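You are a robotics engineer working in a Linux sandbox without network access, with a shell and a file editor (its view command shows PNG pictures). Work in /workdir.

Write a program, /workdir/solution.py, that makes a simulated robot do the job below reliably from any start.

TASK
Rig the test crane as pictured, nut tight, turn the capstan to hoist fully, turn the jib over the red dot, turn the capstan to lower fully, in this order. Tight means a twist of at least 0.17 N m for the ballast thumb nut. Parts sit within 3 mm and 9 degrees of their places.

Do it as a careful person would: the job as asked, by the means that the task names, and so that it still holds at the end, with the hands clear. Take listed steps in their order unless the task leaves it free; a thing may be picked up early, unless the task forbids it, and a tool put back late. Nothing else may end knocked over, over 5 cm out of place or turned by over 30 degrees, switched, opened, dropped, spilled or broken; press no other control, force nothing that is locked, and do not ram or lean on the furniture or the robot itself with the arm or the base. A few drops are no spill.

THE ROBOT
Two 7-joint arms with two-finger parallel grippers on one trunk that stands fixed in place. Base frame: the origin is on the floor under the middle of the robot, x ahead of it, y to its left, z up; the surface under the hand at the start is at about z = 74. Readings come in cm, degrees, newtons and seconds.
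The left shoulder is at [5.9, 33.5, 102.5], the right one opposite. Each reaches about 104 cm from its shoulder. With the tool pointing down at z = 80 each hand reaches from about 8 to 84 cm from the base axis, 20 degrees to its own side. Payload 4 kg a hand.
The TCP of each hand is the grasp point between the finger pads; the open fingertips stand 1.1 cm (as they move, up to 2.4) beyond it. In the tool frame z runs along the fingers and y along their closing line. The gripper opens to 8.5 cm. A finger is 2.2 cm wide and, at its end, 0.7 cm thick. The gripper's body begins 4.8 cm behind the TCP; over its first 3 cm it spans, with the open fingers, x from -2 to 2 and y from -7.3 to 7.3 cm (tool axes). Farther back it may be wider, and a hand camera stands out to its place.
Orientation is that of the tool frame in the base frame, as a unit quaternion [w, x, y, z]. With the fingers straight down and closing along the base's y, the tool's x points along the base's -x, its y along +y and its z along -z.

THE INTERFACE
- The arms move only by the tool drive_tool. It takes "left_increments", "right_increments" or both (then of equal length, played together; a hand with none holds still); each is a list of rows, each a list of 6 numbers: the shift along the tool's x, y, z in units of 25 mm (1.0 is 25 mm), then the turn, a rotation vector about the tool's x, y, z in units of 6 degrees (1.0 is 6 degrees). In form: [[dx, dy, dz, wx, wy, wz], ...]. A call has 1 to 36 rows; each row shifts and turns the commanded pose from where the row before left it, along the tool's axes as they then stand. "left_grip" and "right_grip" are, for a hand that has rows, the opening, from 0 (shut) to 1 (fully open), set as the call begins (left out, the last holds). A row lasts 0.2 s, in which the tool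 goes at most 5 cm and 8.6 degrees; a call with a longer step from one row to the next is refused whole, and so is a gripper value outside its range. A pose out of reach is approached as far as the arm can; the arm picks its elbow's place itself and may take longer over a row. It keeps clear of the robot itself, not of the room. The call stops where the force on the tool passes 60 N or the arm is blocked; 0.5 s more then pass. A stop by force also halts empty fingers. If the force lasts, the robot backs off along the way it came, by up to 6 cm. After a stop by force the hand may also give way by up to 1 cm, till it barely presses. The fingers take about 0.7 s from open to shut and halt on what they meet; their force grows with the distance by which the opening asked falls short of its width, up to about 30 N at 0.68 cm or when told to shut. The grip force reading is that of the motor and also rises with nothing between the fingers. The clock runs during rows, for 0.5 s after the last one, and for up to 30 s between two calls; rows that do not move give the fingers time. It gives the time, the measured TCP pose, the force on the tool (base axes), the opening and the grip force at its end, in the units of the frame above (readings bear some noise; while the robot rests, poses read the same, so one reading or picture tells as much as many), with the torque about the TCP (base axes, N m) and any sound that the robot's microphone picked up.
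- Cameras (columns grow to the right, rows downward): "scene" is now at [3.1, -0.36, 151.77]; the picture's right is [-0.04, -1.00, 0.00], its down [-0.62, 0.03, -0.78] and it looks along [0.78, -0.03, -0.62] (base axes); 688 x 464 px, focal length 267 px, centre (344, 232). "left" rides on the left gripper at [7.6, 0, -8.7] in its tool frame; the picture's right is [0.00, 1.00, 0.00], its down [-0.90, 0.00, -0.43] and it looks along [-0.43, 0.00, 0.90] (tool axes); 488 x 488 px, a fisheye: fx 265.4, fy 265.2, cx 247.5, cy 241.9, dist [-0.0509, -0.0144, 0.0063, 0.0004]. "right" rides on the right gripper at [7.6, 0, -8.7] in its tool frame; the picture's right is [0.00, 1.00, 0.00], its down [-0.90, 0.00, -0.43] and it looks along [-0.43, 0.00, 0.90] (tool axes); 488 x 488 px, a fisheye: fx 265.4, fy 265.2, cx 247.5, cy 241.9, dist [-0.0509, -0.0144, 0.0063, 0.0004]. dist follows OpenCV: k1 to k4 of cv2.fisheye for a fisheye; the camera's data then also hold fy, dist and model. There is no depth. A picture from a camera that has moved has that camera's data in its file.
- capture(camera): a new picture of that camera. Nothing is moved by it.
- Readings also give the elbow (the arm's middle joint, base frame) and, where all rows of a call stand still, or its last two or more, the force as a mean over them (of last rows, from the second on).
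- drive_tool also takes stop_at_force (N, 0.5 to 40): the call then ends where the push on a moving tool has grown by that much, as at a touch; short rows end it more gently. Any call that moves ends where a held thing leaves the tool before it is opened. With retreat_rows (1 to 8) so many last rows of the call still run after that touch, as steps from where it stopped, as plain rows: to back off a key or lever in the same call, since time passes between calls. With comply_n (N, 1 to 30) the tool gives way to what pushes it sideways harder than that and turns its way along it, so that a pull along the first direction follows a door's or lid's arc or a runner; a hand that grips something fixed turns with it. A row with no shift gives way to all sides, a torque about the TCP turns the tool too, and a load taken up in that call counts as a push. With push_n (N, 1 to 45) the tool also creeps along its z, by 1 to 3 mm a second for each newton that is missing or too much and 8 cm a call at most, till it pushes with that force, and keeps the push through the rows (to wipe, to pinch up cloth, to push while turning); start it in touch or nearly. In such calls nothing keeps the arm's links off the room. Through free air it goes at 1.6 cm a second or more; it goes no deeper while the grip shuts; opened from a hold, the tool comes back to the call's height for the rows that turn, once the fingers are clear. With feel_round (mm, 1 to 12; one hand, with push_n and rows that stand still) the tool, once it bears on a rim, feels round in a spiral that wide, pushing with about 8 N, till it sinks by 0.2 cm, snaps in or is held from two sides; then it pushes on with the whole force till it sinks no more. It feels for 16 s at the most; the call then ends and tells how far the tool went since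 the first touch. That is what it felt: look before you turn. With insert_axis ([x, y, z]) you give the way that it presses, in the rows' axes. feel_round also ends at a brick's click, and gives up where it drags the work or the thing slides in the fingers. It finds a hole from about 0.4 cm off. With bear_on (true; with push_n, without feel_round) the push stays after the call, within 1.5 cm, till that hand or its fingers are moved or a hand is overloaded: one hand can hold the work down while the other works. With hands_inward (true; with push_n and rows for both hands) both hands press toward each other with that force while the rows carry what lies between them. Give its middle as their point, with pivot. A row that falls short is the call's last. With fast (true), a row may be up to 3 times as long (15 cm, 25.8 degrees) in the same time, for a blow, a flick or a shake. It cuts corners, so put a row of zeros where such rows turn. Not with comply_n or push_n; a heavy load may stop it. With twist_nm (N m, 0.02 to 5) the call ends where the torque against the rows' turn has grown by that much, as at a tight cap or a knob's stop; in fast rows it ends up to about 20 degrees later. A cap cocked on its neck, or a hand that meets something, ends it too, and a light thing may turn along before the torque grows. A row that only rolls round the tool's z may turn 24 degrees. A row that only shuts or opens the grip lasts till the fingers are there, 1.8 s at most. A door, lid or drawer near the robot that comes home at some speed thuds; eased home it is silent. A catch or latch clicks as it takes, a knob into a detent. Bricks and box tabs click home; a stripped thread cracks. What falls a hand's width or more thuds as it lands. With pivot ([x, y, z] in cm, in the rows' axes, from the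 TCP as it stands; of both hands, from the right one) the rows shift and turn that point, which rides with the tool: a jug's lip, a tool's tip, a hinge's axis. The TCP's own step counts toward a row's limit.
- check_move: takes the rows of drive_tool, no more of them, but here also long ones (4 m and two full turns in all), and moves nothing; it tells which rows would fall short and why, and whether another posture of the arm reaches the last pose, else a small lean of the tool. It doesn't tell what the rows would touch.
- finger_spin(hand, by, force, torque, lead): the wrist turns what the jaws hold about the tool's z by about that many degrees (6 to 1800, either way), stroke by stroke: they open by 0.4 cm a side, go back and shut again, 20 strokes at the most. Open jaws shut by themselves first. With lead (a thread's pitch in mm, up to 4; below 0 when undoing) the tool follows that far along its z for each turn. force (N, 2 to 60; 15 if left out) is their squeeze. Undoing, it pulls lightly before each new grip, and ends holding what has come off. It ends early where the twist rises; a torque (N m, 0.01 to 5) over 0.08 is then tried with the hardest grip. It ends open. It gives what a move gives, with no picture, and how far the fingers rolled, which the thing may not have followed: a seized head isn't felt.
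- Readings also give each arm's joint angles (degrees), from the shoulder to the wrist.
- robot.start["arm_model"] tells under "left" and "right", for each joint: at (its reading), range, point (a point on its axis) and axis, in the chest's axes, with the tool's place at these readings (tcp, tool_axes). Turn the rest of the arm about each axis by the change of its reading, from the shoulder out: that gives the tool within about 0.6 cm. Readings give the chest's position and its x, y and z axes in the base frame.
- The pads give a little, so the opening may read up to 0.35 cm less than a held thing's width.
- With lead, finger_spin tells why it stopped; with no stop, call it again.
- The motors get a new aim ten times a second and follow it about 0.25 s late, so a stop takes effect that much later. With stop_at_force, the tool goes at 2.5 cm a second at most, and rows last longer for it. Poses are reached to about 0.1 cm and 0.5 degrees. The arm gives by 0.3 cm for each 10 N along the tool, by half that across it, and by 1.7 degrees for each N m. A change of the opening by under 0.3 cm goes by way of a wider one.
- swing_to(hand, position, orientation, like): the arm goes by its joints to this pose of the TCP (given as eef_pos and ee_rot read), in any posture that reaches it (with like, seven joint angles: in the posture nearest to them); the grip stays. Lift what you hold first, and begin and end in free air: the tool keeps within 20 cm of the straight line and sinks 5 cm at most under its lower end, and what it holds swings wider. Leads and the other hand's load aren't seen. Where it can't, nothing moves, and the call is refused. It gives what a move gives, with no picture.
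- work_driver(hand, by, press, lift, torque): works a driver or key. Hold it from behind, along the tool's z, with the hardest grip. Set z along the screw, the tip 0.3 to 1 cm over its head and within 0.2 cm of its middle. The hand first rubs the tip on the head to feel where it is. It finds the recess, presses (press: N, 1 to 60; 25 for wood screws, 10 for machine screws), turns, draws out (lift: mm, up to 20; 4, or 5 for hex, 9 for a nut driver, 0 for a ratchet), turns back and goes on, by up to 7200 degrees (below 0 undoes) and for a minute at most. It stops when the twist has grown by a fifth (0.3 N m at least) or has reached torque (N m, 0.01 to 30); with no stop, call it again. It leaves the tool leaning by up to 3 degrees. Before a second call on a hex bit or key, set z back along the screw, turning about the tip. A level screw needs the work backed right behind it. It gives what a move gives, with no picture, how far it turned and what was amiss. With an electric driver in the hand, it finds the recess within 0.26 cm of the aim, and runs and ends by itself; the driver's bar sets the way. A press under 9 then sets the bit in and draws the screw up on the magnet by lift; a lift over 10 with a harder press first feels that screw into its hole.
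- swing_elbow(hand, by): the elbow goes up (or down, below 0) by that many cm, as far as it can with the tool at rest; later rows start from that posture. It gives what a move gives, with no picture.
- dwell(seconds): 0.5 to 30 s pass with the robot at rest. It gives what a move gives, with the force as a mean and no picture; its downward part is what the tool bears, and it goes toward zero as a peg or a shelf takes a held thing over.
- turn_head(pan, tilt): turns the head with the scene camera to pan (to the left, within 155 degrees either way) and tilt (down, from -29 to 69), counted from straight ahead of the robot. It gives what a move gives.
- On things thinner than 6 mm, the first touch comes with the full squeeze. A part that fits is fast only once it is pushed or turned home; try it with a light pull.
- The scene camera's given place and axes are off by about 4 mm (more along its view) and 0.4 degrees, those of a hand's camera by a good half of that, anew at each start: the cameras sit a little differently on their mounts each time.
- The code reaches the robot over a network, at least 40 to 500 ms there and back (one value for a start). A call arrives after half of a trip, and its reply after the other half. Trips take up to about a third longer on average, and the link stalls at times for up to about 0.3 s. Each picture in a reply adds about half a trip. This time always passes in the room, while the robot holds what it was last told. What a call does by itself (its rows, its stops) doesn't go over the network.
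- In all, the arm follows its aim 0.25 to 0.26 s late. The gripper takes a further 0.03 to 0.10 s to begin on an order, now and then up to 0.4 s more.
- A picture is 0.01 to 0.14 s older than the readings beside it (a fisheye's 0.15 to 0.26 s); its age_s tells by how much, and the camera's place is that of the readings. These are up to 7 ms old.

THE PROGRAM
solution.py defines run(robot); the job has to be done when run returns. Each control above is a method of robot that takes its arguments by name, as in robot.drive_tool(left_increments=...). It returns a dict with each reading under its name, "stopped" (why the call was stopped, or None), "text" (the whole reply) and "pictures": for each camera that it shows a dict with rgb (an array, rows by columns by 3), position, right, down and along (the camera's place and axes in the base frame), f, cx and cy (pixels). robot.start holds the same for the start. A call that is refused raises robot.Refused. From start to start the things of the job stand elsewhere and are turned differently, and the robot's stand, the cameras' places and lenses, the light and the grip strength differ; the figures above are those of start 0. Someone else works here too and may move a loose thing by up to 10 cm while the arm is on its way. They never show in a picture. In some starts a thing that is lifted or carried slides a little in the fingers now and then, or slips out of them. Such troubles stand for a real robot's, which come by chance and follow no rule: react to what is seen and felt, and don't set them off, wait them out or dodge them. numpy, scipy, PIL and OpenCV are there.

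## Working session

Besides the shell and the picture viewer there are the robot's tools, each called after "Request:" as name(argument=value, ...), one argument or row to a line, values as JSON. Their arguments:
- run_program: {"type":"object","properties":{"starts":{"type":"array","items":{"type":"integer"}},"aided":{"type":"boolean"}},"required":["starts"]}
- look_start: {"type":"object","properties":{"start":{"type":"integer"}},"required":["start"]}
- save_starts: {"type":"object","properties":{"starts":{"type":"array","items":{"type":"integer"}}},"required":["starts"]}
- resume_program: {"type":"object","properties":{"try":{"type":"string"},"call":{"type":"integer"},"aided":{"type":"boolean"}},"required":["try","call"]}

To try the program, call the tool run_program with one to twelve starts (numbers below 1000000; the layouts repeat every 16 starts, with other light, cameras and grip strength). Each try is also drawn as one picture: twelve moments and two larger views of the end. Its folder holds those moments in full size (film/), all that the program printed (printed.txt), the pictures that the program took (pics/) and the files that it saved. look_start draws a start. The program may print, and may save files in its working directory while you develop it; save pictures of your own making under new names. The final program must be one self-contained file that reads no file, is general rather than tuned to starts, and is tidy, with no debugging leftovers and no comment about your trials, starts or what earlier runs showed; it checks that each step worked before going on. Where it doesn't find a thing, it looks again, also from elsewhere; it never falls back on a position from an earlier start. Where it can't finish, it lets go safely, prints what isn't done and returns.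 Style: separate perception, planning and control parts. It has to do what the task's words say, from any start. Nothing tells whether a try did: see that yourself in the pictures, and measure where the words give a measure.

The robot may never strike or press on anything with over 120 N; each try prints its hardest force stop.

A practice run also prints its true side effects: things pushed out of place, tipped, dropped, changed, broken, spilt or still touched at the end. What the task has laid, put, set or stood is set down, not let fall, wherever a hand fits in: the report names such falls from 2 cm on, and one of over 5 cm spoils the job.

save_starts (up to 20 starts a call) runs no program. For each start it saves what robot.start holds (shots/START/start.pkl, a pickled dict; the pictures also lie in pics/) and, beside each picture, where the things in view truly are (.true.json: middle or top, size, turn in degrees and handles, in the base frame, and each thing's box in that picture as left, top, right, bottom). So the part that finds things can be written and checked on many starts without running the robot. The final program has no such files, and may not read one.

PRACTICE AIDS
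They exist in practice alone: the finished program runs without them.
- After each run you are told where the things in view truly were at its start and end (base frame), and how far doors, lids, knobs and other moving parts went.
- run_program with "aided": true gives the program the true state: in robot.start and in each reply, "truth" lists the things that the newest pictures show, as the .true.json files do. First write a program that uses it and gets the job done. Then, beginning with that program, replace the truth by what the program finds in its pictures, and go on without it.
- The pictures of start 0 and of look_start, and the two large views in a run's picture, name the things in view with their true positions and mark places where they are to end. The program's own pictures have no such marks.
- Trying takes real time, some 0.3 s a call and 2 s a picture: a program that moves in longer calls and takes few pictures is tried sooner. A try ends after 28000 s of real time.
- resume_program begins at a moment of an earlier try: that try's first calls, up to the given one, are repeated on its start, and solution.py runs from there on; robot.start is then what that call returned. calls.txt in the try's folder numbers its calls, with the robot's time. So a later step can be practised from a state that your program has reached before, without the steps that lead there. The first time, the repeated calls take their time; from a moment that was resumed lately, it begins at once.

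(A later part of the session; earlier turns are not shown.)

Request:
run_program(
  starts=[307,308,309,310,322,327,328,329,330,331,333,335],
  aided=true,
)

```text
start 307: the program ran to its end; ended at 1091 s after 660 calls; force stops 0; side effects: none; picture: runs/024_start307/film.png
truly, at the start (base frame, cm): ballast slab middle [44.8, 22.3, 74.6], turned -167.0 degrees; ballast slab middle [66.5, 11.5, 75.2], turned 180.0 degrees; ballast slab middle [75.9, 13.5, 75.2], turned 136.0 degrees; ballast thumb nut middle [59.5, 5.1, 75.3], turned -103.0 degrees; engine hood middle [47.7, 4.8, 75.6], turned -166.0 degrees; exhaust stack middle [78.3, 25.7, 75.9], turned 16.0 degrees; crane cab middle [69.9, 34.1, 76.0], turned -3.0 degrees; capstan knob middle [65.6, 18.4, 75.5], turned 14.0 degrees; capstan middle [62.5, -14.1, 82.1], turned to -0.0 degrees (shut 0.0, open 300.0); jib middle [62.5, -18.4, 83.7], turned to 0.0 degrees (shut 0.0, open 170.0); hook block middle [62.5, -32.3, 80.0], slid to -0.0 (shut -0.1, open 8.2); crane parts board middle [66.0, 14.5, 74.7], turned -90.0 degrees; crane test site middle [66.0, -17.5, 77.0], turned -90.0 degrees; yellow duster middle [58.5, 55.8, 75.6]; blue club t-shirt middle [60.5, -51.5, 77.1]; blue bench towel middle [44.5, 59.0, 75.6]
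truly, at the end (base frame, cm): ballast slab middle [54.7, -22.0, 81.3], turned -150.0 degrees; ballast slab middle [54.7, -22.0, 82.5], turned 30.0 degrees; ballast slab middle [54.7, -22.0, 83.7], turned -150.0 degrees; ballast thumb nut middle [54.7, -22.1, 85.0], turned -109.0 degrees; engine hood middle [62.3, -13.2, 82.3], turned 30.0 degrees; exhaust stack middle [63.3, -12.6, 85.0], turned -45.0 degrees; crane cab middle [66.7, -19.3, 82.7], turned 30.0 degrees; capstan knob middle [59.6, -19.2, 84.8], turned 45.0 degrees; capstan middle [59.6, -19.2, 82.1], turned to 0.9 degrees (shut 0.0, open 300.0); jib middle [63.2, -17.0, 83.7], turned to 120.4 degrees (shut 0.0, open 170.0); blue bench towel middle [44.5, 59.0, 75.6]; blue club t-shirt middle [60.5, -51.5, 77.1]; yellow duster middle [58.5, 55.8, 75.6]
truly, parts that move: capstan turns from 0 (shut) to 300 (open) degrees: -0 at the start, -0 to 299.3 on the way, 0.9 at the end; jib turns from 0 (shut) to 170 (open) degrees: 0 at the start, 0 to 120.4 on the way, 120.4 at the end; hook block slides from -1 (shut) to 82 (open) mm: -0 at the start, -0 to 78.4 on the way, 0.2 at the end; hoist rope turns from -60 (shut) to 60 (open) degrees: -0 at the start, -0.2 to 1.1 on the way, 0 at the end
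0 Now finding the crane.
85 Now fitting the ballast slab.
162 Now fitting the ballast slab.
254 Now fitting the ballast slab.
334 Now fitting the thumb nut.
578 Now fitting the engine hood.
623 Now fitting the exhaust stack.
709 Now fitting the cab.
798 Now fitting the capstan knob.
880 Now hoisting.
962 Now turning the jib.
1000 Now lowering.
1084 The crane is rigged and tested.
1090 calls 660 pics 117 cpu 35

start 308: the program ran to its end; ended at 1062 s after 683 calls; force stops 0; side effects: none; picture: runs/024_start308/film.png
truly, at the start (base frame, cm): ballast slab middle [43.9, 4.7, 74.6], turned 43.0 degrees; ballast slab middle [65.2, 9.1, 75.2], turned -66.0 degrees; ballast slab middle [64.5, 0.4, 75.2], turned -140.0 degrees; ballast thumb nut middle [50.2, 25.3, 74.7], turned -71.0 degrees; engine hood middle [56.9, 2.8, 76.2], turned -114.0 degrees; exhaust stack middle [49.1, 18.5, 76.5], turned -149.0 degrees; crane cab middle [69.5, 19.3, 76.6], turned 144.0 degrees; capstan knob middle [56.9, 12.2, 75.5], turned -86.0 degrees; capstan middle [57.5, -19.1, 82.1], turned to -0.0 degrees (shut 0.0, open 300.0); jib middle [57.5, -23.4, 83.7], turned to 0.0 degrees (shut 0.0, open 170.0); hoist rope middle [57.5, -37.3, 93.6], turned to -0.0 degrees (shut -60.0, open 60.0); hook block middle [57.5, -37.3, 80.0], slid to -0.0 (shut -0.1, open 8.2); crane parts board middle [61.0, 9.5, 74.7], turned -90.0 degrees; blue club t-shirt middle [55.5, -56.5, 77.1]; crane test site middle [61.0, -22.5, 77.0], turned -90.0 degrees; leaflet middle [88.7, -0.5, 87.3], turned -93.0 degrees
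truly, at the end (base frame, cm): ballast slab middle [49.8, -27.2, 81.3], turned 31.0 degrees; ballast slab middle [49.8, -27.3, 83.7], turned -148.0 degrees; ballast slab middle [49.9, -27.2, 82.5], turned 32.0 degrees; ballast thumb nut middle [49.9, -27.2, 85.0], turned -161.0 degrees; engine hood middle [57.2, -18.2, 82.3], turned 32.0 degrees; exhaust stack middle [58.2, -17.6, 85.0], turned -121.0 degrees; crane cab middle [61.8, -24.2, 82.7], turned 32.0 degrees; capstan knob middle [54.6, -24.3, 84.8], turned -134.0 degrees; capstan middle [54.6, -24.3, 82.1], turned to 0.8 degrees (shut 0.0, open 300.0); jib middle [58.2, -22.0, 83.7], turned to 121.9 degrees (shut 0.0, open 170.0); blue bench towel middle [39.5, 54.0, 75.6]; yellow duster middle [53.5, 50.9, 75.6]; blue club t-shirt middle [55.5, -56.5, 77.1]; crane test site middle [61.0, -22.5, 77.0], turned -90.0 degrees
truly, parts that move: capstan turns from 0 (shut) to 300 (open) degrees: -0 at the start, -0 to 298.8 on the way, 0.8 at the end; jib turns from 0 (shut) to 170 (open) degrees: 0 at the start, 0 to 121.9 on the way, 121.9 at the end; hoist rope turns from -60 (shut) to 60 (open) degrees: -0 at the start, -0.2 to 0.4 on the way, -0 at the end; hook block slides from -1 (shut) to 82 (open) mm: -0 at the start, -0 to 78.2 on the way, 0.2 at the end
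0 Now finding the crane.
86 Now fitting the ballast slab.
139 Now fitting the ballast slab.
215 Now fitting the ballast slab.
295 Now fitting the thumb nut.
535 Now fitting the engine hood.
580 Now fitting the exhaust stack.
665 Now fitting the cab.
774 Now fitting the capstan knob.
857 Now hoisting.
933 Now turning the jib.
971 Now lowering.
1057 The crane is rigged and tested.
1062 calls 683 pics 115 cpu 35

start 309: the program ran to its end; ended at 1050 s after 711 calls; force stops 0; side effects: none; picture: runs/024_start309/film.png
truly, at the start (base frame, cm): ballast slab middle [64.1, 13.6, 75.2], turned -144.0 degrees; ballast slab middle [71.8, 26.6, 74.6], turned 45.0 degrees; ballast slab middle [77.2, 0.6, 75.2], turned -148.0 degrees; ballast thumb nut middle [82.3, 26.7, 74.7], turned -27.0 degrees; engine hood middle [48.2, 11.2, 75.6], turned 26.0 degrees; exhaust stack middle [60.0, 28.7, 75.9], turned -32.0 degrees; crane cab middle [44.1, 2.5, 76.0], turned 36.0 degrees; capstan knob middle [76.3, 11.0, 75.5], turned 8.0 degrees; capstan middle [62.5, -19.1, 82.1], turned to -0.0 degrees (shut 0.0, open 300.0); jib middle [62.5, -23.4, 83.7], turned to 0.0 degrees (shut 0.0, open 170.0); hoist rope middle [62.5, -37.3, 93.6], turned to -0.0 degrees (shut -60.0, open 60.0); crane parts board middle [66.0, 9.5, 74.7], turned -90.0 degrees; hook block middle [62.5, -37.3, 80.0], slid to -0.0 (shut -0.1, open 8.2); crane test site middle [66.0, -22.5, 77.0], turned -90.0 degrees; blue club t-shirt middle [60.5, -56.5, 77.1]
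truly, at the end (base frame, cm): ballast slab middle [55.0, -27.3, 81.3], turned -147.0 degrees; ballast slab middle [55.0, -27.3, 83.7], turned 33.0 degrees; ballast slab middle [55.0, -27.3, 82.5], turned -147.0 degrees; ballast thumb nut middle [55.0, -27.4, 85.0], turned 99.0 degrees; engine hood middle [62.1, -18.2, 82.3], turned 32.0 degrees; exhaust stack middle [63.1, -17.6, 85.0], turned -146.0 degrees; crane cab middle [66.8, -24.1, 82.7], turned 33.0 degrees; capstan knob middle [59.7, -24.3, 84.8], turned -28.0 degrees; capstan middle [59.7, -24.3, 82.1], turned to 0.0 degrees (shut 0.0, open 300.0); jib middle [63.2, -22.0, 83.7], turned to 123.1 degrees (shut 0.0, open 170.0); blue bench towel middle [44.5, 54.0, 75.6]; yellow duster middle [58.5, 50.9, 75.6]; blue club t-shirt middle [60.5, -56.5, 77.1]
truly, parts that move: capstan turns from 0 (shut) to 300 (open) degrees: -0 at the start, -0 to 299.2 on the way, 0 at the end; jib turns from 0 (shut) to 170 (open) degrees: 0 at the start, 0 to 123.1 on the way, 123.1 at the end; hoist rope turns from -60 (shut) to 60 (open) degrees: -0 at the start, -0.1 to 0.2 on the way, 0.2 at the end; hook block slides from -1 (shut) to 82 (open) mm: -0 at the start, -0 to 78.3 on the way, 0 at the end
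0 Now finding the crane.
104 Now fitting the ballast slab.
173 Now fitting the ballast slab.
257 Now fitting the ballast slab.
333 Now fitting the thumb nut.
606 Now fitting the engine hood.
651 Now fitting the exhaust stack.
735 Now fitting the cab.
778 Now fitting the capstan knob.
852 Now hoisting.
926 Now turning the jib.
965 Now lowering.
1044 The crane is rigged and tested.
1050 calls 711 pics 120 cpu 36

start 310: the program ran to its end; ended at 1022 s after 727 calls; force stops 0; side effects: none; picture: runs/024_start310/film.png
truly, at the start (base frame, cm): ballast slab middle [54.2, 25.2, 74.6], turned -65.0 degrees; ballast slab middle [54.2, 6.0, 75.2], turned 105.0 degrees; ballast slab middle [42.4, 12.2, 74.6], turned 31.0 degrees; ballast thumb nut middle [60.7, 17.6, 75.3], turned -128.0 degrees; engine hood middle [43.4, 4.0, 75.6], turned 67.0 degrees; exhaust stack middle [70.6, 4.8, 76.5], turned 97.0 degrees; crane cab middle [66.2, 9.1, 76.6], turned 44.0 degrees; capstan knob middle [75.9, 3.5, 74.9], turned -177.0 degrees; capstan middle [57.5, -19.1, 82.1], turned to -0.0 degrees (shut 0.0, open 300.0); jib middle [57.5, -23.4, 83.7], turned to 0.0 degrees (shut 0.0, open 170.0); hoist rope middle [57.5, -37.3, 93.6], turned to -0.0 degrees (shut -60.0, open 60.0); hook block middle [57.5, -37.3, 80.0], slid to -0.0 (shut -0.1, open 8.2); crane test site middle [61.0, -22.5, 77.0], turned -90.0 degrees; crane parts board middle [61.0, 9.5, 74.7], turned -90.0 degrees; blue club t-shirt middle [55.5, -56.5, 77.1]
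truly, at the end (base frame, cm): ballast slab middle [49.9, -27.4, 83.7], turned 33.0 degrees; ballast slab middle [49.9, -27.4, 82.5], turned -147.0 degrees; ballast slab middle [49.9, -27.3, 81.3], turned 33.0 degrees; ballast thumb nut middle [49.9, -27.4, 85.0], turned 139.0 degrees; engine hood middle [57.1, -18.2, 82.3], turned 33.0 degrees; exhaust stack middle [58.1, -17.6, 85.0], turned -119.0 degrees; crane cab middle [61.8, -24.1, 82.7], turned 31.0 degrees; capstan knob middle [54.6, -24.3, 84.8], turned -132.0 degrees; capstan middle [54.6, -24.3, 82.1], turned to 0.1 degrees (shut 0.0, open 300.0); jib middle [58.2, -22.0, 83.7], turned to 122.9 degrees (shut 0.0, open 170.0); blue bench towel middle [39.5, 54.0, 75.6]; yellow duster middle [53.5, 50.8, 75.6]; blue club t-shirt middle [55.5, -56.5, 77.1]; crane test site middle [61.0, -22.5, 77.0], turned -90.0 degrees
truly, parts that move: capstan turns from 0 (shut) to 300 (open) degrees: -0 at the start, -0 to 299.2 on the way, 0.1 at the end; jib turns from 0 (shut) to 170 (open) degrees: 0 at the start, 0 to 123.2 on the way, 122.9 at the end; hoist rope turns from -60 (shut) to 60 (open) degrees: -0 at the start, -0.2 to 0.2 on the way, 0.2 at the end; hook block slides from -1 (shut) to 82 (open) mm: -0 at the start, -0 to 78.3 on the way, 0 at the end
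0 Now finding the crane.
92 Now fitting the ballast slab.
143 Now fitting the ballast slab.
181 Now fitting the ballast slab.
241 Setback: the ballast slab slipped out of the right hand.
283 Now fitting the thumb nut.
524 Now fitting the engine hood.
569 Now fitting the exhaust stack.
651 Now fitting the cab.
734 Now fitting the capstan knob.
823 Now hoisting.
898 Now turning the jib.
936 Now lowering.
1014 The crane is rigged and tested.
1022 calls 727 pics 117 cpu 33

start 322: the program ran to its end; ended at 1328 s after 867 calls; force stops 0; side effects: none; picture: runs/024_start322/film.png
truly, at the start (base frame, cm): ballast slab middle [76.9, 40.3, 74.6], turned -178.0 degrees; ballast slab middle [59.7, 8.3, 75.1], turned -76.0 degrees; ballast slab middle [52.4, 21.4, 75.0], turned -155.0 degrees; ballast thumb nut middle [54.8, 38.6, 74.7], turned -135.0 degrees; engine hood middle [75.1, 25.4, 76.2], turned 143.0 degrees; exhaust stack middle [81.8, 27.3, 75.9], turned 10.0 degrees; crane cab middle [77.5, 16.5, 76.6], turned -9.0 degrees; capstan knob middle [48.5, 30.9, 74.9], turned 165.0 degrees; capstan middle [62.5, -9.1, 82.1], turned to -0.0 degrees (shut 0.0, open 300.0); jib middle [62.5, -13.4, 83.7], turned to 0.0 degrees (shut 0.0, open 170.0); hoist rope middle [62.5, -27.3, 93.6], turned to -0.0 degrees (shut -60.0, open 60.0); crane parts board middle [66.0, 19.5, 74.7], turned -90.0 degrees; hook block middle [62.5, -27.3, 80.0], slid to -0.0 (shut -0.1, open 8.2); crane test site middle [66.0, -12.5, 77.0], turned -90.0 degrees
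truly, at the end (base frame, cm): ballast slab middle [54.7, -16.9, 83.7], turned -152.0 degrees; ballast slab middle [54.6, -16.9, 81.3], turned -151.0 degrees; ballast slab middle [54.7, -16.9, 82.5], turned -150.0 degrees; ballast thumb nut middle [54.7, -16.9, 85.0], turned -141.0 degrees; engine hood middle [62.4, -8.2, 82.3], turned 30.0 degrees; exhaust stack middle [63.4, -7.6, 85.0], turned 142.0 degrees; crane cab middle [66.7, -14.3, 82.7], turned 30.0 degrees; capstan knob middle [59.6, -14.2, 84.8], turned -158.0 degrees; capstan middle [59.6, -14.2, 82.1], turned to 0.6 degrees (shut 0.0, open 300.0); jib middle [63.3, -12.0, 83.7], turned to 119.8 degrees (shut 0.0, open 170.0); blue bench towel middle [44.5, 64.0, 75.6]; blue club t-shirt middle [60.5, -46.5, 77.1]; yellow duster middle [58.5, 60.9, 75.6]
truly, parts that move: capstan turns from 0 (shut) to 300 (open) degrees: -0 at the start, -0 to 299.3 on the way, 0.6 at the end; jib turns from 0 (shut) to 170 (open) degrees: 0 at the start, 0 to 120.2 on the way, 119.8 at the end; hoist rope turns from -60 (shut) to 60 (open) degrees: -0 at the start, -0.2 to 1.4 on the way, 0 at the end; hook block slides from -1 (shut) to 82 (open) mm: -0 at the start, -0 to 78.4 on the way, 0.1 at the end
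0 Now finding the crane.
94 Now fitting the ballast slab.
175 Now fitting the ballast slab.
254 Now fitting the ballast slab.
357 Now fitting the thumb nut.
376 Setback: the thumb nut has been moved.
616 Now fitting the engine hood.
680 Setback: the engine hood slipped out of the right hand.
704 Setback: the engine hood slipped out of the right hand.
796 Now fitting the exhaust stack.
889 Now fitting the cab.
975 Now fitting the capstan knob.
1006 Setback: the capstan knob slipped out of the left hand.
1060 Now hoisting.
1145 Now turning the jib.
1186 Now lowering.
1323 The crane is rigged and tested.
1328 calls 867 pics 141 cpu 47

start 327: the program ran to its end; ended at 1264 s after 861 calls; force stops 0; side effects: none; picture: runs/024_start327/film.png
truly, at the start (base frame, cm): ballast slab middle [47.4, 27.9, 74.6], turned -113.0 degrees; ballast slab middle [71.5, 15.7, 75.2], turned -6.0 degrees; ballast slab middle [81.2, 31.7, 74.6], turned 110.0 degrees; ballast thumb nut middle [79.9, 8.8, 75.2], turned 73.0 degrees; engine hood middle [60.7, 19.1, 76.2], turned -15.0 degrees; exhaust stack middle [52.6, 20.5, 75.9], turned 63.0 degrees; crane cab middle [64.5, 32.8, 75.3], turned -147.0 degrees; capstan knob middle [79.3, 24.8, 75.3], turned -165.0 degrees; capstan middle [62.5, -9.1, 82.1], turned to -0.0 degrees (shut 0.0, open 300.0); jib middle [62.5, -13.4, 83.7], turned to 0.0 degrees (shut 0.0, open 170.0); hoist rope middle [62.5, -27.3, 93.6], turned to -0.0 degrees (shut -60.0, open 60.0); hook block middle [62.5, -27.3, 80.0], slid to -0.0 (shut -0.1, open 8.2); crane test site middle [66.0, -12.5, 77.0], turned -90.0 degrees; crane parts board middle [66.0, 19.5, 74.7], turned -90.0 degrees
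truly, at the end (base frame, cm): ballast slab middle [54.8, -17.3, 81.3], turned -148.0 degrees; ballast slab middle [54.8, -17.3, 82.5], turned 32.0 degrees; ballast slab middle [54.9, -17.4, 83.7], turned 32.0 degrees; ballast thumb nut middle [54.9, -17.3, 85.0], turned 12.0 degrees; engine hood middle [62.2, -8.2, 82.3], turned 32.0 degrees; exhaust stack middle [63.2, -7.6, 85.0], turned -59.0 degrees; crane cab middle [66.8, -14.1, 82.7], turned 31.0 degrees; capstan knob middle [59.6, -14.3, 84.8], turned -83.0 degrees; capstan middle [59.6, -14.3, 82.1], turned to -0.0 degrees (shut 0.0, open 300.0); jib middle [63.2, -12.0, 83.7], turned to 122.4 degrees (shut 0.0, open 170.0); blue bench towel middle [44.5, 64.0, 75.6]; blue club t-shirt middle [60.5, -46.5, 77.1]; yellow duster middle [58.5, 60.9, 75.6]
truly, parts that move: capstan turns from 0 (shut) to 300 (open) degrees: -0 at the start, -0 to 298.9 on the way, -0 at the end; jib turns from 0 (shut) to 170 (open) degrees: 0 at the start, 0 to 123.5 on the way, 122.4 at the end; hoist rope turns from -60 (shut) to 60 (open) degrees: -0 at the start, -0.6 to 1.3 on the way, 0.1 at the end; hook block slides from -1 (shut) to 82 (open) mm: -0 at the start, -0 to 78.2 on the way, -0 at the end
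0 Now finding the crane.
92 Now fitting the ballast slab.
166 Now fitting the ballast slab.
242 Now fitting the ballast slab.
328 Now fitting the thumb nut.
641 Now fitting the engine hood.
727 Now fitting the exhaust stack.
813 Now fitting the cab.
906 Now fitting the capstan knob.
1018 Now hoisting.
1134 Now turning the jib.
1171 Now lowering.
1259 The crane is rigged and tested.
1264 calls 861 pics 130 cpu 41

start 328: the program ran to its end; ended at 1819 s after 1274 calls; force stops 0; side effects: none; picture: runs/024_start328/film.png
truly, at the start (base frame, cm): ballast slab middle [57.2, 36.7, 74.6], turned -76.0 degrees; ballast slab middle [65.0, 10.9, 75.2], turned 175.0 degrees; ballast slab middle [71.4, 28.6, 75.2], turned -144.0 degrees; ballast thumb nut middle [72.3, 35.1, 74.7], turned -32.0 degrees; engine hood middle [41.9, 22.2, 75.6], turned 60.0 degrees; exhaust stack middle [58.9, 16.7, 76.5], turned -73.0 degrees; crane cab middle [46.0, 9.7, 75.3], turned 116.0 degrees; capstan knob middle [53.2, 8.4, 75.4], turned 70.0 degrees; capstan middle [57.5, -9.1, 82.1], turned to -0.0 degrees (shut 0.0, open 300.0); jib middle [57.5, -13.4, 83.7], turned to 0.0 degrees (shut 0.0, open 170.0); hoist rope middle [57.5, -27.3, 93.6], turned to -0.0 degrees (shut -60.0, open 60.0); hook block middle [57.5, -27.3, 80.0], slid to -0.0 (shut -0.1, open 8.2); crane test site middle [61.0, -12.5, 77.0], turned -90.0 degrees; crane parts board middle [61.0, 19.5, 74.7], turned -90.0 degrees; blue club t-shirt middle [55.5, -46.5, 77.1]; leaflet middle [86.1, 6.1, 87.3], turned -91.0 degrees
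truly, at the end (base frame, cm): ballast slab middle [49.8, -17.3, 82.5], turned -149.0 degrees; ballast slab middle [49.9, -17.4, 81.3], turned -148.0 degrees; ballast slab middle [49.9, -17.3, 83.7], turned -148.0 degrees; ballast thumb nut middle [49.9, -17.3, 85.0], turned -64.0 degrees; engine hood middle [57.2, -8.2, 82.3], turned 32.0 degrees; exhaust stack middle [58.2, -7.6, 85.0], turned 139.0 degrees; crane cab middle [61.8, -14.2, 82.7], turned 32.0 degrees; capstan knob middle [54.6, -14.3, 84.8], turned 77.0 degrees; capstan middle [54.6, -14.3, 82.1], turned to 0.7 degrees (shut 0.0, open 300.0); jib middle [58.2, -12.0, 83.7], turned to 122.3 degrees (shut 0.0, open 170.0); blue club t-shirt middle [55.5, -46.5, 77.1]; blue bench towel middle [39.5, 64.0, 75.6]; yellow duster middle [53.5, 60.8, 75.6]
truly, parts that move: capstan turns from 0 (shut) to 300 (open) degrees: -0 at the start, -0 to 299.5 on the way, 0.7 at the end; jib turns from 0 (shut) to 170 (open) degrees: 0 at the start, 0 to 122.3 on the way, 122.3 at the end; hoist rope turns from -60 (shut) to 60 (open) degrees: -0 at the start, -0.2 to 0.1 on the way, 0.1 at the end; hook block slides from -1 (shut) to 82 (open) mm: -0 at the start, -0 to 78.4 on the way, 0.2 at the end
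0 Now finding the crane.
98 Now fitting the ballast slab.
179 Now fitting the ballast slab.
240 Setback: the ballast slab slipped out of the right hand.
283 Now fitting the ballast slab.
367 Now fitting the thumb nut.
625 Now fitting the engine hood.
680 Setback: the engine hood has been moved.
729 Now fitting the exhaust stack.
798 Setback: the exhaust stack slipped out of the right hand.
857 Setback: the exhaust stack isn't where it was seen.
873 Setback: the exhaust stack isn't where it was seen.
1036 Setback: the exhaust stack isn't where it was seen.
1081 Setback: the exhaust stack isn't where it was seen.
1242 Setback: the exhaust stack isn't where it was seen.
1381 Now fitting the cab.
1413 Setback: the cab slipped out of the right hand.
1452 Setback: the right hand has no free way to its aim.
1523 Now fitting the capstan knob.
1595 Now hoisting.
1676 Now turning the jib.
1718 Now lowering.
1812 The crane is rigged and tested.
1819 calls 1274 pics 233 cpu 66

start 329: the program ran to its end; ended at 986 s after 732 calls; force stops 0; side effects: none; picture: runs/024_start329/film.png
truly, at the start (base frame, cm): ballast slab middle [75.3, 24.6, 74.9], turned -10.0 degrees; ballast slab middle [45.9, 21.6, 74.9], turned -67.0 degrees; ballast slab middle [67.4, 12.2, 75.2], turned 42.0 degrees; ballast thumb nut middle [44.8, 27.4, 74.7], turned -30.0 degrees; engine hood middle [56.0, 10.1, 76.2], turned -111.0 degrees; exhaust stack middle [65.6, 18.5, 76.5], turned 36.0 degrees; crane cab middle [47.6, 4.4, 76.4], turned 156.0 degrees; capstan knob middle [66.0, 24.5, 75.5], turned 65.0 degrees; capstan middle [57.5, -14.1, 82.1], turned to -0.0 degrees (shut 0.0, open 300.0); jib middle [57.5, -18.4, 83.7], turned to 0.0 degrees (shut 0.0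, open 170.0); hoist rope middle [57.5, -32.3, 93.6], turned to -0.0 degrees (shut -60.0, open 60.0); crane parts board middle [61.0, 14.5, 74.7], turned -90.0 degrees; hook block middle [57.5, -32.3, 80.0], slid to -0.0 (shut -0.1, open 8.2); crane test site middle [61.0, -17.5, 77.0], turned -90.0 degrees; blue club t-shirt middle [55.5, -51.5, 77.1]; yellow duster middle [53.5, 55.9, 75.6]
truly, at the end (base frame, cm): ballast slab middle [49.8, -22.1, 83.7], turned -150.0 degrees; ballast slab middle [49.8, -22.0, 81.3], turned 30.0 degrees; ballast slab middle [49.8, -22.1, 82.5], turned 30.0 degrees; ballast thumb nut middle [49.8, -22.1, 85.0], turned -28.0 degrees; engine hood middle [57.3, -13.2, 82.3], turned 31.0 degrees; exhaust stack middle [58.3, -12.6, 85.0], turned 96.0 degrees; crane cab middle [61.8, -19.2, 82.7], turned 31.0 degrees; capstan knob middle [54.6, -19.2, 84.8], turned 13.0 degrees; capstan middle [54.6, -19.2, 82.1], turned to 1.5 degrees (shut 0.0, open 300.0); jib middle [58.2, -17.0, 83.7], turned to 120.8 degrees (shut 0.0, open 170.0); blue bench towel middle [39.5, 59.0, 75.6]; blue club t-shirt middle [55.5, -51.5, 77.1]; yellow duster middle [53.5, 55.9, 75.6]
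truly, parts that move: capstan turns from 0 (shut) to 300 (open) degrees: -0 at the start, -0 to 299 on the way, 1.5 at the end; jib turns from 0 (shut) to 170 (open) degrees: 0 at the start, 0 to 121 on the way, 120.8 at the end; hoist rope turns from -60 (shut) to 60 (open) degrees: -0 at the start, -0.4 to 0.2 on the way, 0.1 at the end; hook block slides from -1 (shut) to 82 (open) mm: -0 at the start, -0 to 78.3 on the way, 0.4 at the end
0 Now finding the crane.
82 Now fitting the ballast slab.
149 Now fitting the ballast slab.
217 Now fitting the ballast slab.
289 Now fitting the thumb nut.
526 Now fitting the engine hood.
596 Now fitting the exhaust stack.
672 Now fitting the cab.
728 Now fitting the capstan knob.
802 Now hoisting.
869 Now turning the jib.
905 Now lowering.
980 The crane is rigged and tested.
986 calls 732 pics 121 cpu 37

start 330: the program ran to its end; ended at 1198 s after 733 calls; force stops 0; side effects: none; picture: runs/024_start330/film.png
truly, at the start (base frame, cm): ballast slab middle [71.9, 18.6, 75.2], turned -35.0 degrees; ballast slab middle [65.5, 33.7, 74.6], turned -96.0 degrees; ballast slab middle [53.0, 15.3, 75.0], turned -180.0 degrees; ballast thumb nut middle [61.0, 13.6, 75.3], turned 5.0 degrees; engine hood middle [79.2, 24.8, 75.9], turned -77.0 degrees; exhaust stack middle [42.9, 4.8, 75.9], turned 6.0 degrees; crane cab middle [76.3, 32.2, 76.0], turned -34.0 degrees; capstan knob middle [53.0, 24.0, 75.4], turned 129.0 degrees; capstan middle [62.5, -14.1, 82.1], turned to -0.0 degrees (shut 0.0, open 300.0); jib middle [62.5, -18.4, 83.7], turned to 0.0 degrees (shut 0.0, open 170.0); hoist rope middle [62.5, -32.3, 93.6], turned to -0.0 degrees (shut -60.0, open 60.0); hook block middle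 [62.5, -32.3, 80.0], slid to -0.0 (shut -0.1, open 8.2); crane test site middle [66.0, -17.5, 77.0], turned -90.0 degrees; crane parts board middle [66.0, 14.5, 74.7], turned -90.0 degrees; blue club t-shirt middle [60.5, -51.5, 77.1]
truly, at the end (base frame, cm): ballast slab middle [54.7, -22.0, 82.5], turned 30.0 degrees; ballast slab middle [54.7, -22.1, 83.7], turned 30.0 degrees; ballast slab middle [54.8, -22.0, 81.3], turned -150.0 degrees; ballast thumb nut middle [54.8, -22.1, 85.0], turned 14.0 degrees; engine hood middle [62.3, -13.2, 82.3], turned 31.0 degrees; exhaust stack middle [63.3, -12.6, 85.0], turned 38.0 degrees; crane cab middle [66.8, -19.3, 82.7], turned 31.0 degrees; capstan knob middle [59.6, -19.2, 84.8], turned -112.0 degrees; capstan middle [59.6, -19.2, 82.1], turned to -0.0 degrees (shut 0.0, open 300.0); jib middle [63.2, -17.0, 83.7], turned to 120.7 degrees (shut 0.0, open 170.0); blue bench towel middle [44.5, 59.0, 75.6]; blue club t-shirt middle [60.5, -51.5, 77.1]; yellow duster middle [58.5, 55.9, 75.6]
truly, parts that move: capstan turns from 0 (shut) to 300 (open) degrees: -0 at the start, -0 to 300 on the way, -0 at the end; jib turns from 0 (shut) to 170 (open) degrees: 0 at the start, 0 to 120.8 on the way, 120.7 at the end; hoist rope turns from -60 (shut) to 60 (open) degrees: -0 at the start, -0.1 to 1.1 on the way, 0 at the end; hook block slides from -1 (shut) to 82 (open) mm: -0 at the start, -0 to 78.5 on the way, -0 at the end
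0 Now finding the crane.
127 Now fitting the ballast slab.
211 Now fitting the ballast slab.
291 Now fitting the ballast slab.
344 Setback: the ballast slab has been moved.
400 Now fitting the thumb nut.
650 Now fitting the engine hood.
743 Now fitting the exhaust stack.
788 Now fitting the cab.
884 Now fitting the capstan knob.
967 Now hoisting.
1058 Now turning the jib.
1097 Now lowering.
1192 The crane is rigged and tested.
1198 calls 733 pics 130 cpu 39

start 331: the program ran to its end; ended at 1023 s after 638 calls; force stops 0; side effects: none; picture: runs/024_start331/film.png
truly, at the start (base frame, cm): ballast slab middle [66.9, 3.7, 75.2], turned -154.0 degrees; ballast slab middle [45.9, 8.3, 74.6], turned -127.0 degrees; ballast slab middle [86.2, 17.3, 74.6], turned 130.0 degrees; ballast thumb nut middle [56.0, -2.4, 75.3], turned 150.0 degrees; engine hood middle [48.8, 0.9, 75.6], turned 69.0 degrees; exhaust stack middle [64.2, -7.4, 75.9], turned 90.0 degrees; crane cab middle [67.8, 20.3, 76.0], turned -18.0 degrees; capstan knob middle [55.8, 16.1, 75.2], turned 174.0 degrees; capstan middle [62.5, -24.1, 82.1], turned to -0.0 degrees (shut 0.0, open 300.0); jib middle [62.5, -28.4, 83.7], turned to 0.0 degrees (shut 0.0, open 170.0); hoist rope middle [62.5, -42.3, 93.6], turned to -0.0 degrees (shut -60.0, open 60.0); hook block middle [62.5, -42.3, 80.0], slid to -0.0 (shut -0.1, open 8.2); crane test site middle [66.0, -27.5, 77.0], turned -90.0 degrees; blue club t-shirt middle [60.5, -61.5, 77.1]; crane parts board middle [66.0, 4.5, 74.7], turned -90.0 degrees
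truly, at the end (base frame, cm): ballast slab middle [54.9, -32.4, 82.5], turned -147.0 degrees; ballast slab middle [54.9, -32.3, 81.3], turned -147.0 degrees; ballast slab middle [54.9, -32.4, 83.7], turned 33.0 degrees; ballast thumb nut middle [54.9, -32.3, 85.0], turned 62.0 degrees; engine hood middle [62.1, -23.2, 82.3], turned 33.0 degrees; exhaust stack middle [63.2, -22.6, 85.0], turned 122.0 degrees; crane cab middle [66.8, -29.1, 82.7], turned 34.0 degrees; capstan knob middle [59.6, -29.3, 84.8], turned -64.0 degrees; capstan middle [59.6, -29.3, 82.1], turned to 0.7 degrees (shut 0.0, open 300.0); jib middle [63.2, -27.0, 83.7], turned to 122.5 degrees (shut 0.0, open 170.0); blue bench towel middle [44.5, 49.0, 75.6]; yellow duster middle [58.5, 45.8, 75.6]; blue club t-shirt middle [60.5, -61.5, 77.1]; crane test site middle [66.0, -27.5, 77.0], turned -90.0 degrees
truly, parts that move: capstan turns from 0 (shut) to 300 (open) degrees: -0 at the start, -0 to 298.9 on the way, 0.7 at the end; jib turns from 0 (shut) to 170 (open) degrees: 0 at the start, 0 to 122.5 on the way, 122.5 at the end; hoist rope turns from -60 (shut) to 60 (open) degrees: -0 at the start, -0.3 to 0.2 on the way, 0.2 at the end; hook block slides from -1 (shut) to 82 (open) mm: -0 at the start, -0 to 78.3 on the way, 0.2 at the end
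0 Now finding the crane.
97 Now fitting the ballast slab.
150 Now fitting the ballast slab.
230 Now fitting the ballast slab.
325 Now fitting the thumb nut.
539 Now fitting the engine hood.
592 Now fitting the exhaust stack.
638 Now fitting the cab.
729 Now fitting the capstan knob.
816 Now hoisting.
892 Now turning the jib.
929 Now lowering.
1016 The crane is rigged and tested.
1022 calls 638 pics 111 cpu 31

start 333: the program ran to its end; ended at 986 s after 696 calls; force stops 0; side effects: none; picture: runs/024_start333/film.png
truly, at the start (base frame, cm): ballast slab middle [41.2, 33.1, 74.6], turned -136.0 degrees; ballast slab middle [79.0, 29.1, 75.1], turned -95.0 degrees; ballast slab middle [86.7, 36.3, 74.6], turned -60.0 degrees; ballast thumb nut middle [46.7, 17.4, 74.7], turned 28.0 degrees; engine hood middle [70.8, 40.0, 75.6], turned -169.0 degrees; exhaust stack middle [67.7, 9.9, 76.5], turned 165.0 degrees; crane cab middle [48.6, 10.6, 76.0], turned -85.0 degrees; capstan knob middle [56.4, 9.4, 75.5], turned 80.0 degrees; capstan middle [62.5, -9.1, 82.1], turned to -0.0 degrees (shut 0.0, open 300.0); jib middle [62.5, -13.4, 83.7], turned to 0.0 degrees (shut 0.0, open 170.0); hoist rope middle [62.5, -27.3, 93.6], turned to -0.0 degrees (shut -60.0, open 60.0); hook block middle [62.5, -27.3, 80.0], slid to -0.0 (shut -0.1, open 8.2); crane parts board middle [66.0, 19.5, 74.7], turned -90.0 degrees; crane test site middle [66.0, -12.5, 77.0], turned -90.0 degrees
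truly, at the end (base frame, cm): ballast slab middle [54.8, -17.2, 81.3], turned -149.0 degrees; ballast slab middle [54.8, -17.1, 82.5], turned -149.0 degrees; ballast slab middle [54.8, -17.2, 83.7], turned 31.0 degrees; ballast thumb nut middle [54.8, -17.1, 85.0], turned 26.0 degrees; engine hood middle [62.3, -8.2, 82.3], turned 31.0 degrees; exhaust stack middle [63.3, -7.6, 85.0], turned -74.0 degrees; crane cab middle [66.8, -14.2, 82.7], turned 31.0 degrees; capstan knob middle [59.6, -14.2, 84.8], turned 27.0 degrees; capstan middle [59.6, -14.2, 82.1], turned to 0.6 degrees (shut 0.0, open 300.0); jib middle [63.2, -12.0, 83.7], turned to 121.1 degrees (shut 0.0, open 170.0); blue bench towel middle [44.5, 64.0, 75.6]; blue club t-shirt middle [60.5, -46.5, 77.1]; yellow duster middle [58.5, 60.9, 75.6]
truly, parts that move: capstan turns from 0 (shut) to 300 (open) degrees: -0 at the start, -0 to 299.5 on the way, 0.6 at the end; jib turns from 0 (shut) to 170 (open) degrees: 0 at the start, 0 to 121.1 on the way, 121.1 at the end; hoist rope turns from -60 (shut) to 60 (open) degrees: -0 at the start, -0.2 to 0.1 on the way, 0 at the end; hook block slides from -1 (shut) to 82 (open) mm: -0 at the start, -0 to 78.4 on the way, 0.2 at the end
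0 Now finding the crane.
90 Now fitting the ballast slab.
157 Now fitting the ballast slab.
233 Now fitting the ballast slab.
308 Now fitting the thumb nut.
513 Now fitting the engine hood.
592 Now fitting the exhaust stack.
672 Now fitting the cab.
712 Now fitting the capstan knob.
790 Now hoisting.
862 Now turning the jib.
902 Now lowering.
982 The crane is rigged and tested.
986 calls 696 pics 118 cpu 34

start 335: the program ran to its end; ended at 1137 s after 800 calls; force stops 0; side effects: none; picture: runs/024_start335/film.png
truly, at the start (base frame, cm): ballast slab middle [71.3, 35.4, 74.6], turned -89.0 degrees; ballast slab middle [42.5, 35.3, 74.6], turned 54.0 degrees; ballast slab middle [57.0, 11.0, 75.2], turned -95.0 degrees; ballast thumb nut middle [63.2, 28.4, 75.3], turned -117.0 degrees; engine hood middle [50.5, 25.8, 76.2], turned 178.0 degrees; exhaust stack middle [49.0, 19.5, 76.5], turned 164.0 degrees; crane cab middle [59.6, 22.7, 76.6], turned 86.0 degrees; capstan knob middle [72.6, 27.1, 75.5], turned 11.0 degrees; capstan middle [57.5, -9.1, 82.1], turned to -0.0 degrees (shut 0.0, open 300.0); jib middle [57.5, -13.4, 83.7], turned to 0.0 degrees (shut 0.0, open 170.0); hoist rope middle [57.5, -27.3, 93.6], turned to -0.0 degrees (shut -60.0, open 60.0); crane parts board middle [61.0, 19.5, 74.7], turned -90.0 degrees; hook block middle [57.5, -27.3, 80.0], slid to -0.0 (shut -0.1, open 8.2); crane test site middle [61.0, -12.5, 77.0], turned -90.0 degrees; blue club t-shirt middle [55.5, -46.5, 77.1]; yellow duster middle [53.5, 60.8, 75.6]
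truly, at the end (base frame, cm): ballast slab middle [49.9, -17.3, 83.7], turned -148.0 degrees; ballast slab middle [49.9, -17.3, 82.5], turned 32.0 degrees; ballast slab middle [49.9, -17.3, 81.3], turned -148.0 degrees; ballast thumb nut middle [49.9, -17.3, 85.0], turned 99.0 degrees; engine hood middle [57.2, -8.2, 82.3], turned 33.0 degrees; exhaust stack middle [58.2, -7.6, 85.0], turned 47.0 degrees; crane cab middle [61.8, -14.1, 82.7], turned 32.0 degrees; capstan knob middle [54.6, -14.3, 84.8], turned -146.0 degrees; capstan middle [54.6, -14.3, 82.1], turned to 0.9 degrees (shut 0.0, open 300.0); jib middle [58.2, -12.0, 83.7], turned to 122.4 degrees (shut 0.0, open 170.0); blue club t-shirt middle [55.5, -46.5, 77.1]; blue bench towel middle [39.5, 64.0, 75.6]; yellow duster middle [53.5, 60.8, 75.6]
truly, parts that move: capstan turns from 0 (shut) to 300 (open) degrees: -0 at the start, -0 to 298.5 on the way, 0.9 at the end; jib turns from 0 (shut) to 170 (open) degrees: 0 at the start, 0 to 122.5 on the way, 122.4 at the end; hoist rope turns from -60 (shut) to 60 (open) degrees: -0 at the start, -0.2 to 0.2 on the way, -0.1 at the end; hook block slides from -1 (shut) to 82 (open) mm: -0 at the start, -0 to 78.2 on the way, 0.2 at the end
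0 Now finding the crane.
79 Now fitting the ballast slab.
97 Setback: the ballast slab slipped out of the left hand.
147 Setback: the ballast slab slipped out of the right hand.
166 Setback: the ballast slab slipped out of the right hand.
187 Setback: the ballast slab slipped out of the right hand.
232 Setback: the ballast slab slipped out of the right hand.
268 Now fitting the ballast slab.
339 Now fitting the ballast slab.
411 Now fitting the thumb nut.
646 Now fitting the engine hood.
720 Now fitting the exhaust stack.
796 Now fitting the cab.
871 Now fitting the capstan knob.
952 Now hoisting.
1018 Now turning the jib.
1053 Now lowering.
1131 The crane is rigged and tested.
1137 calls 800 pics 144 cpu 47
```

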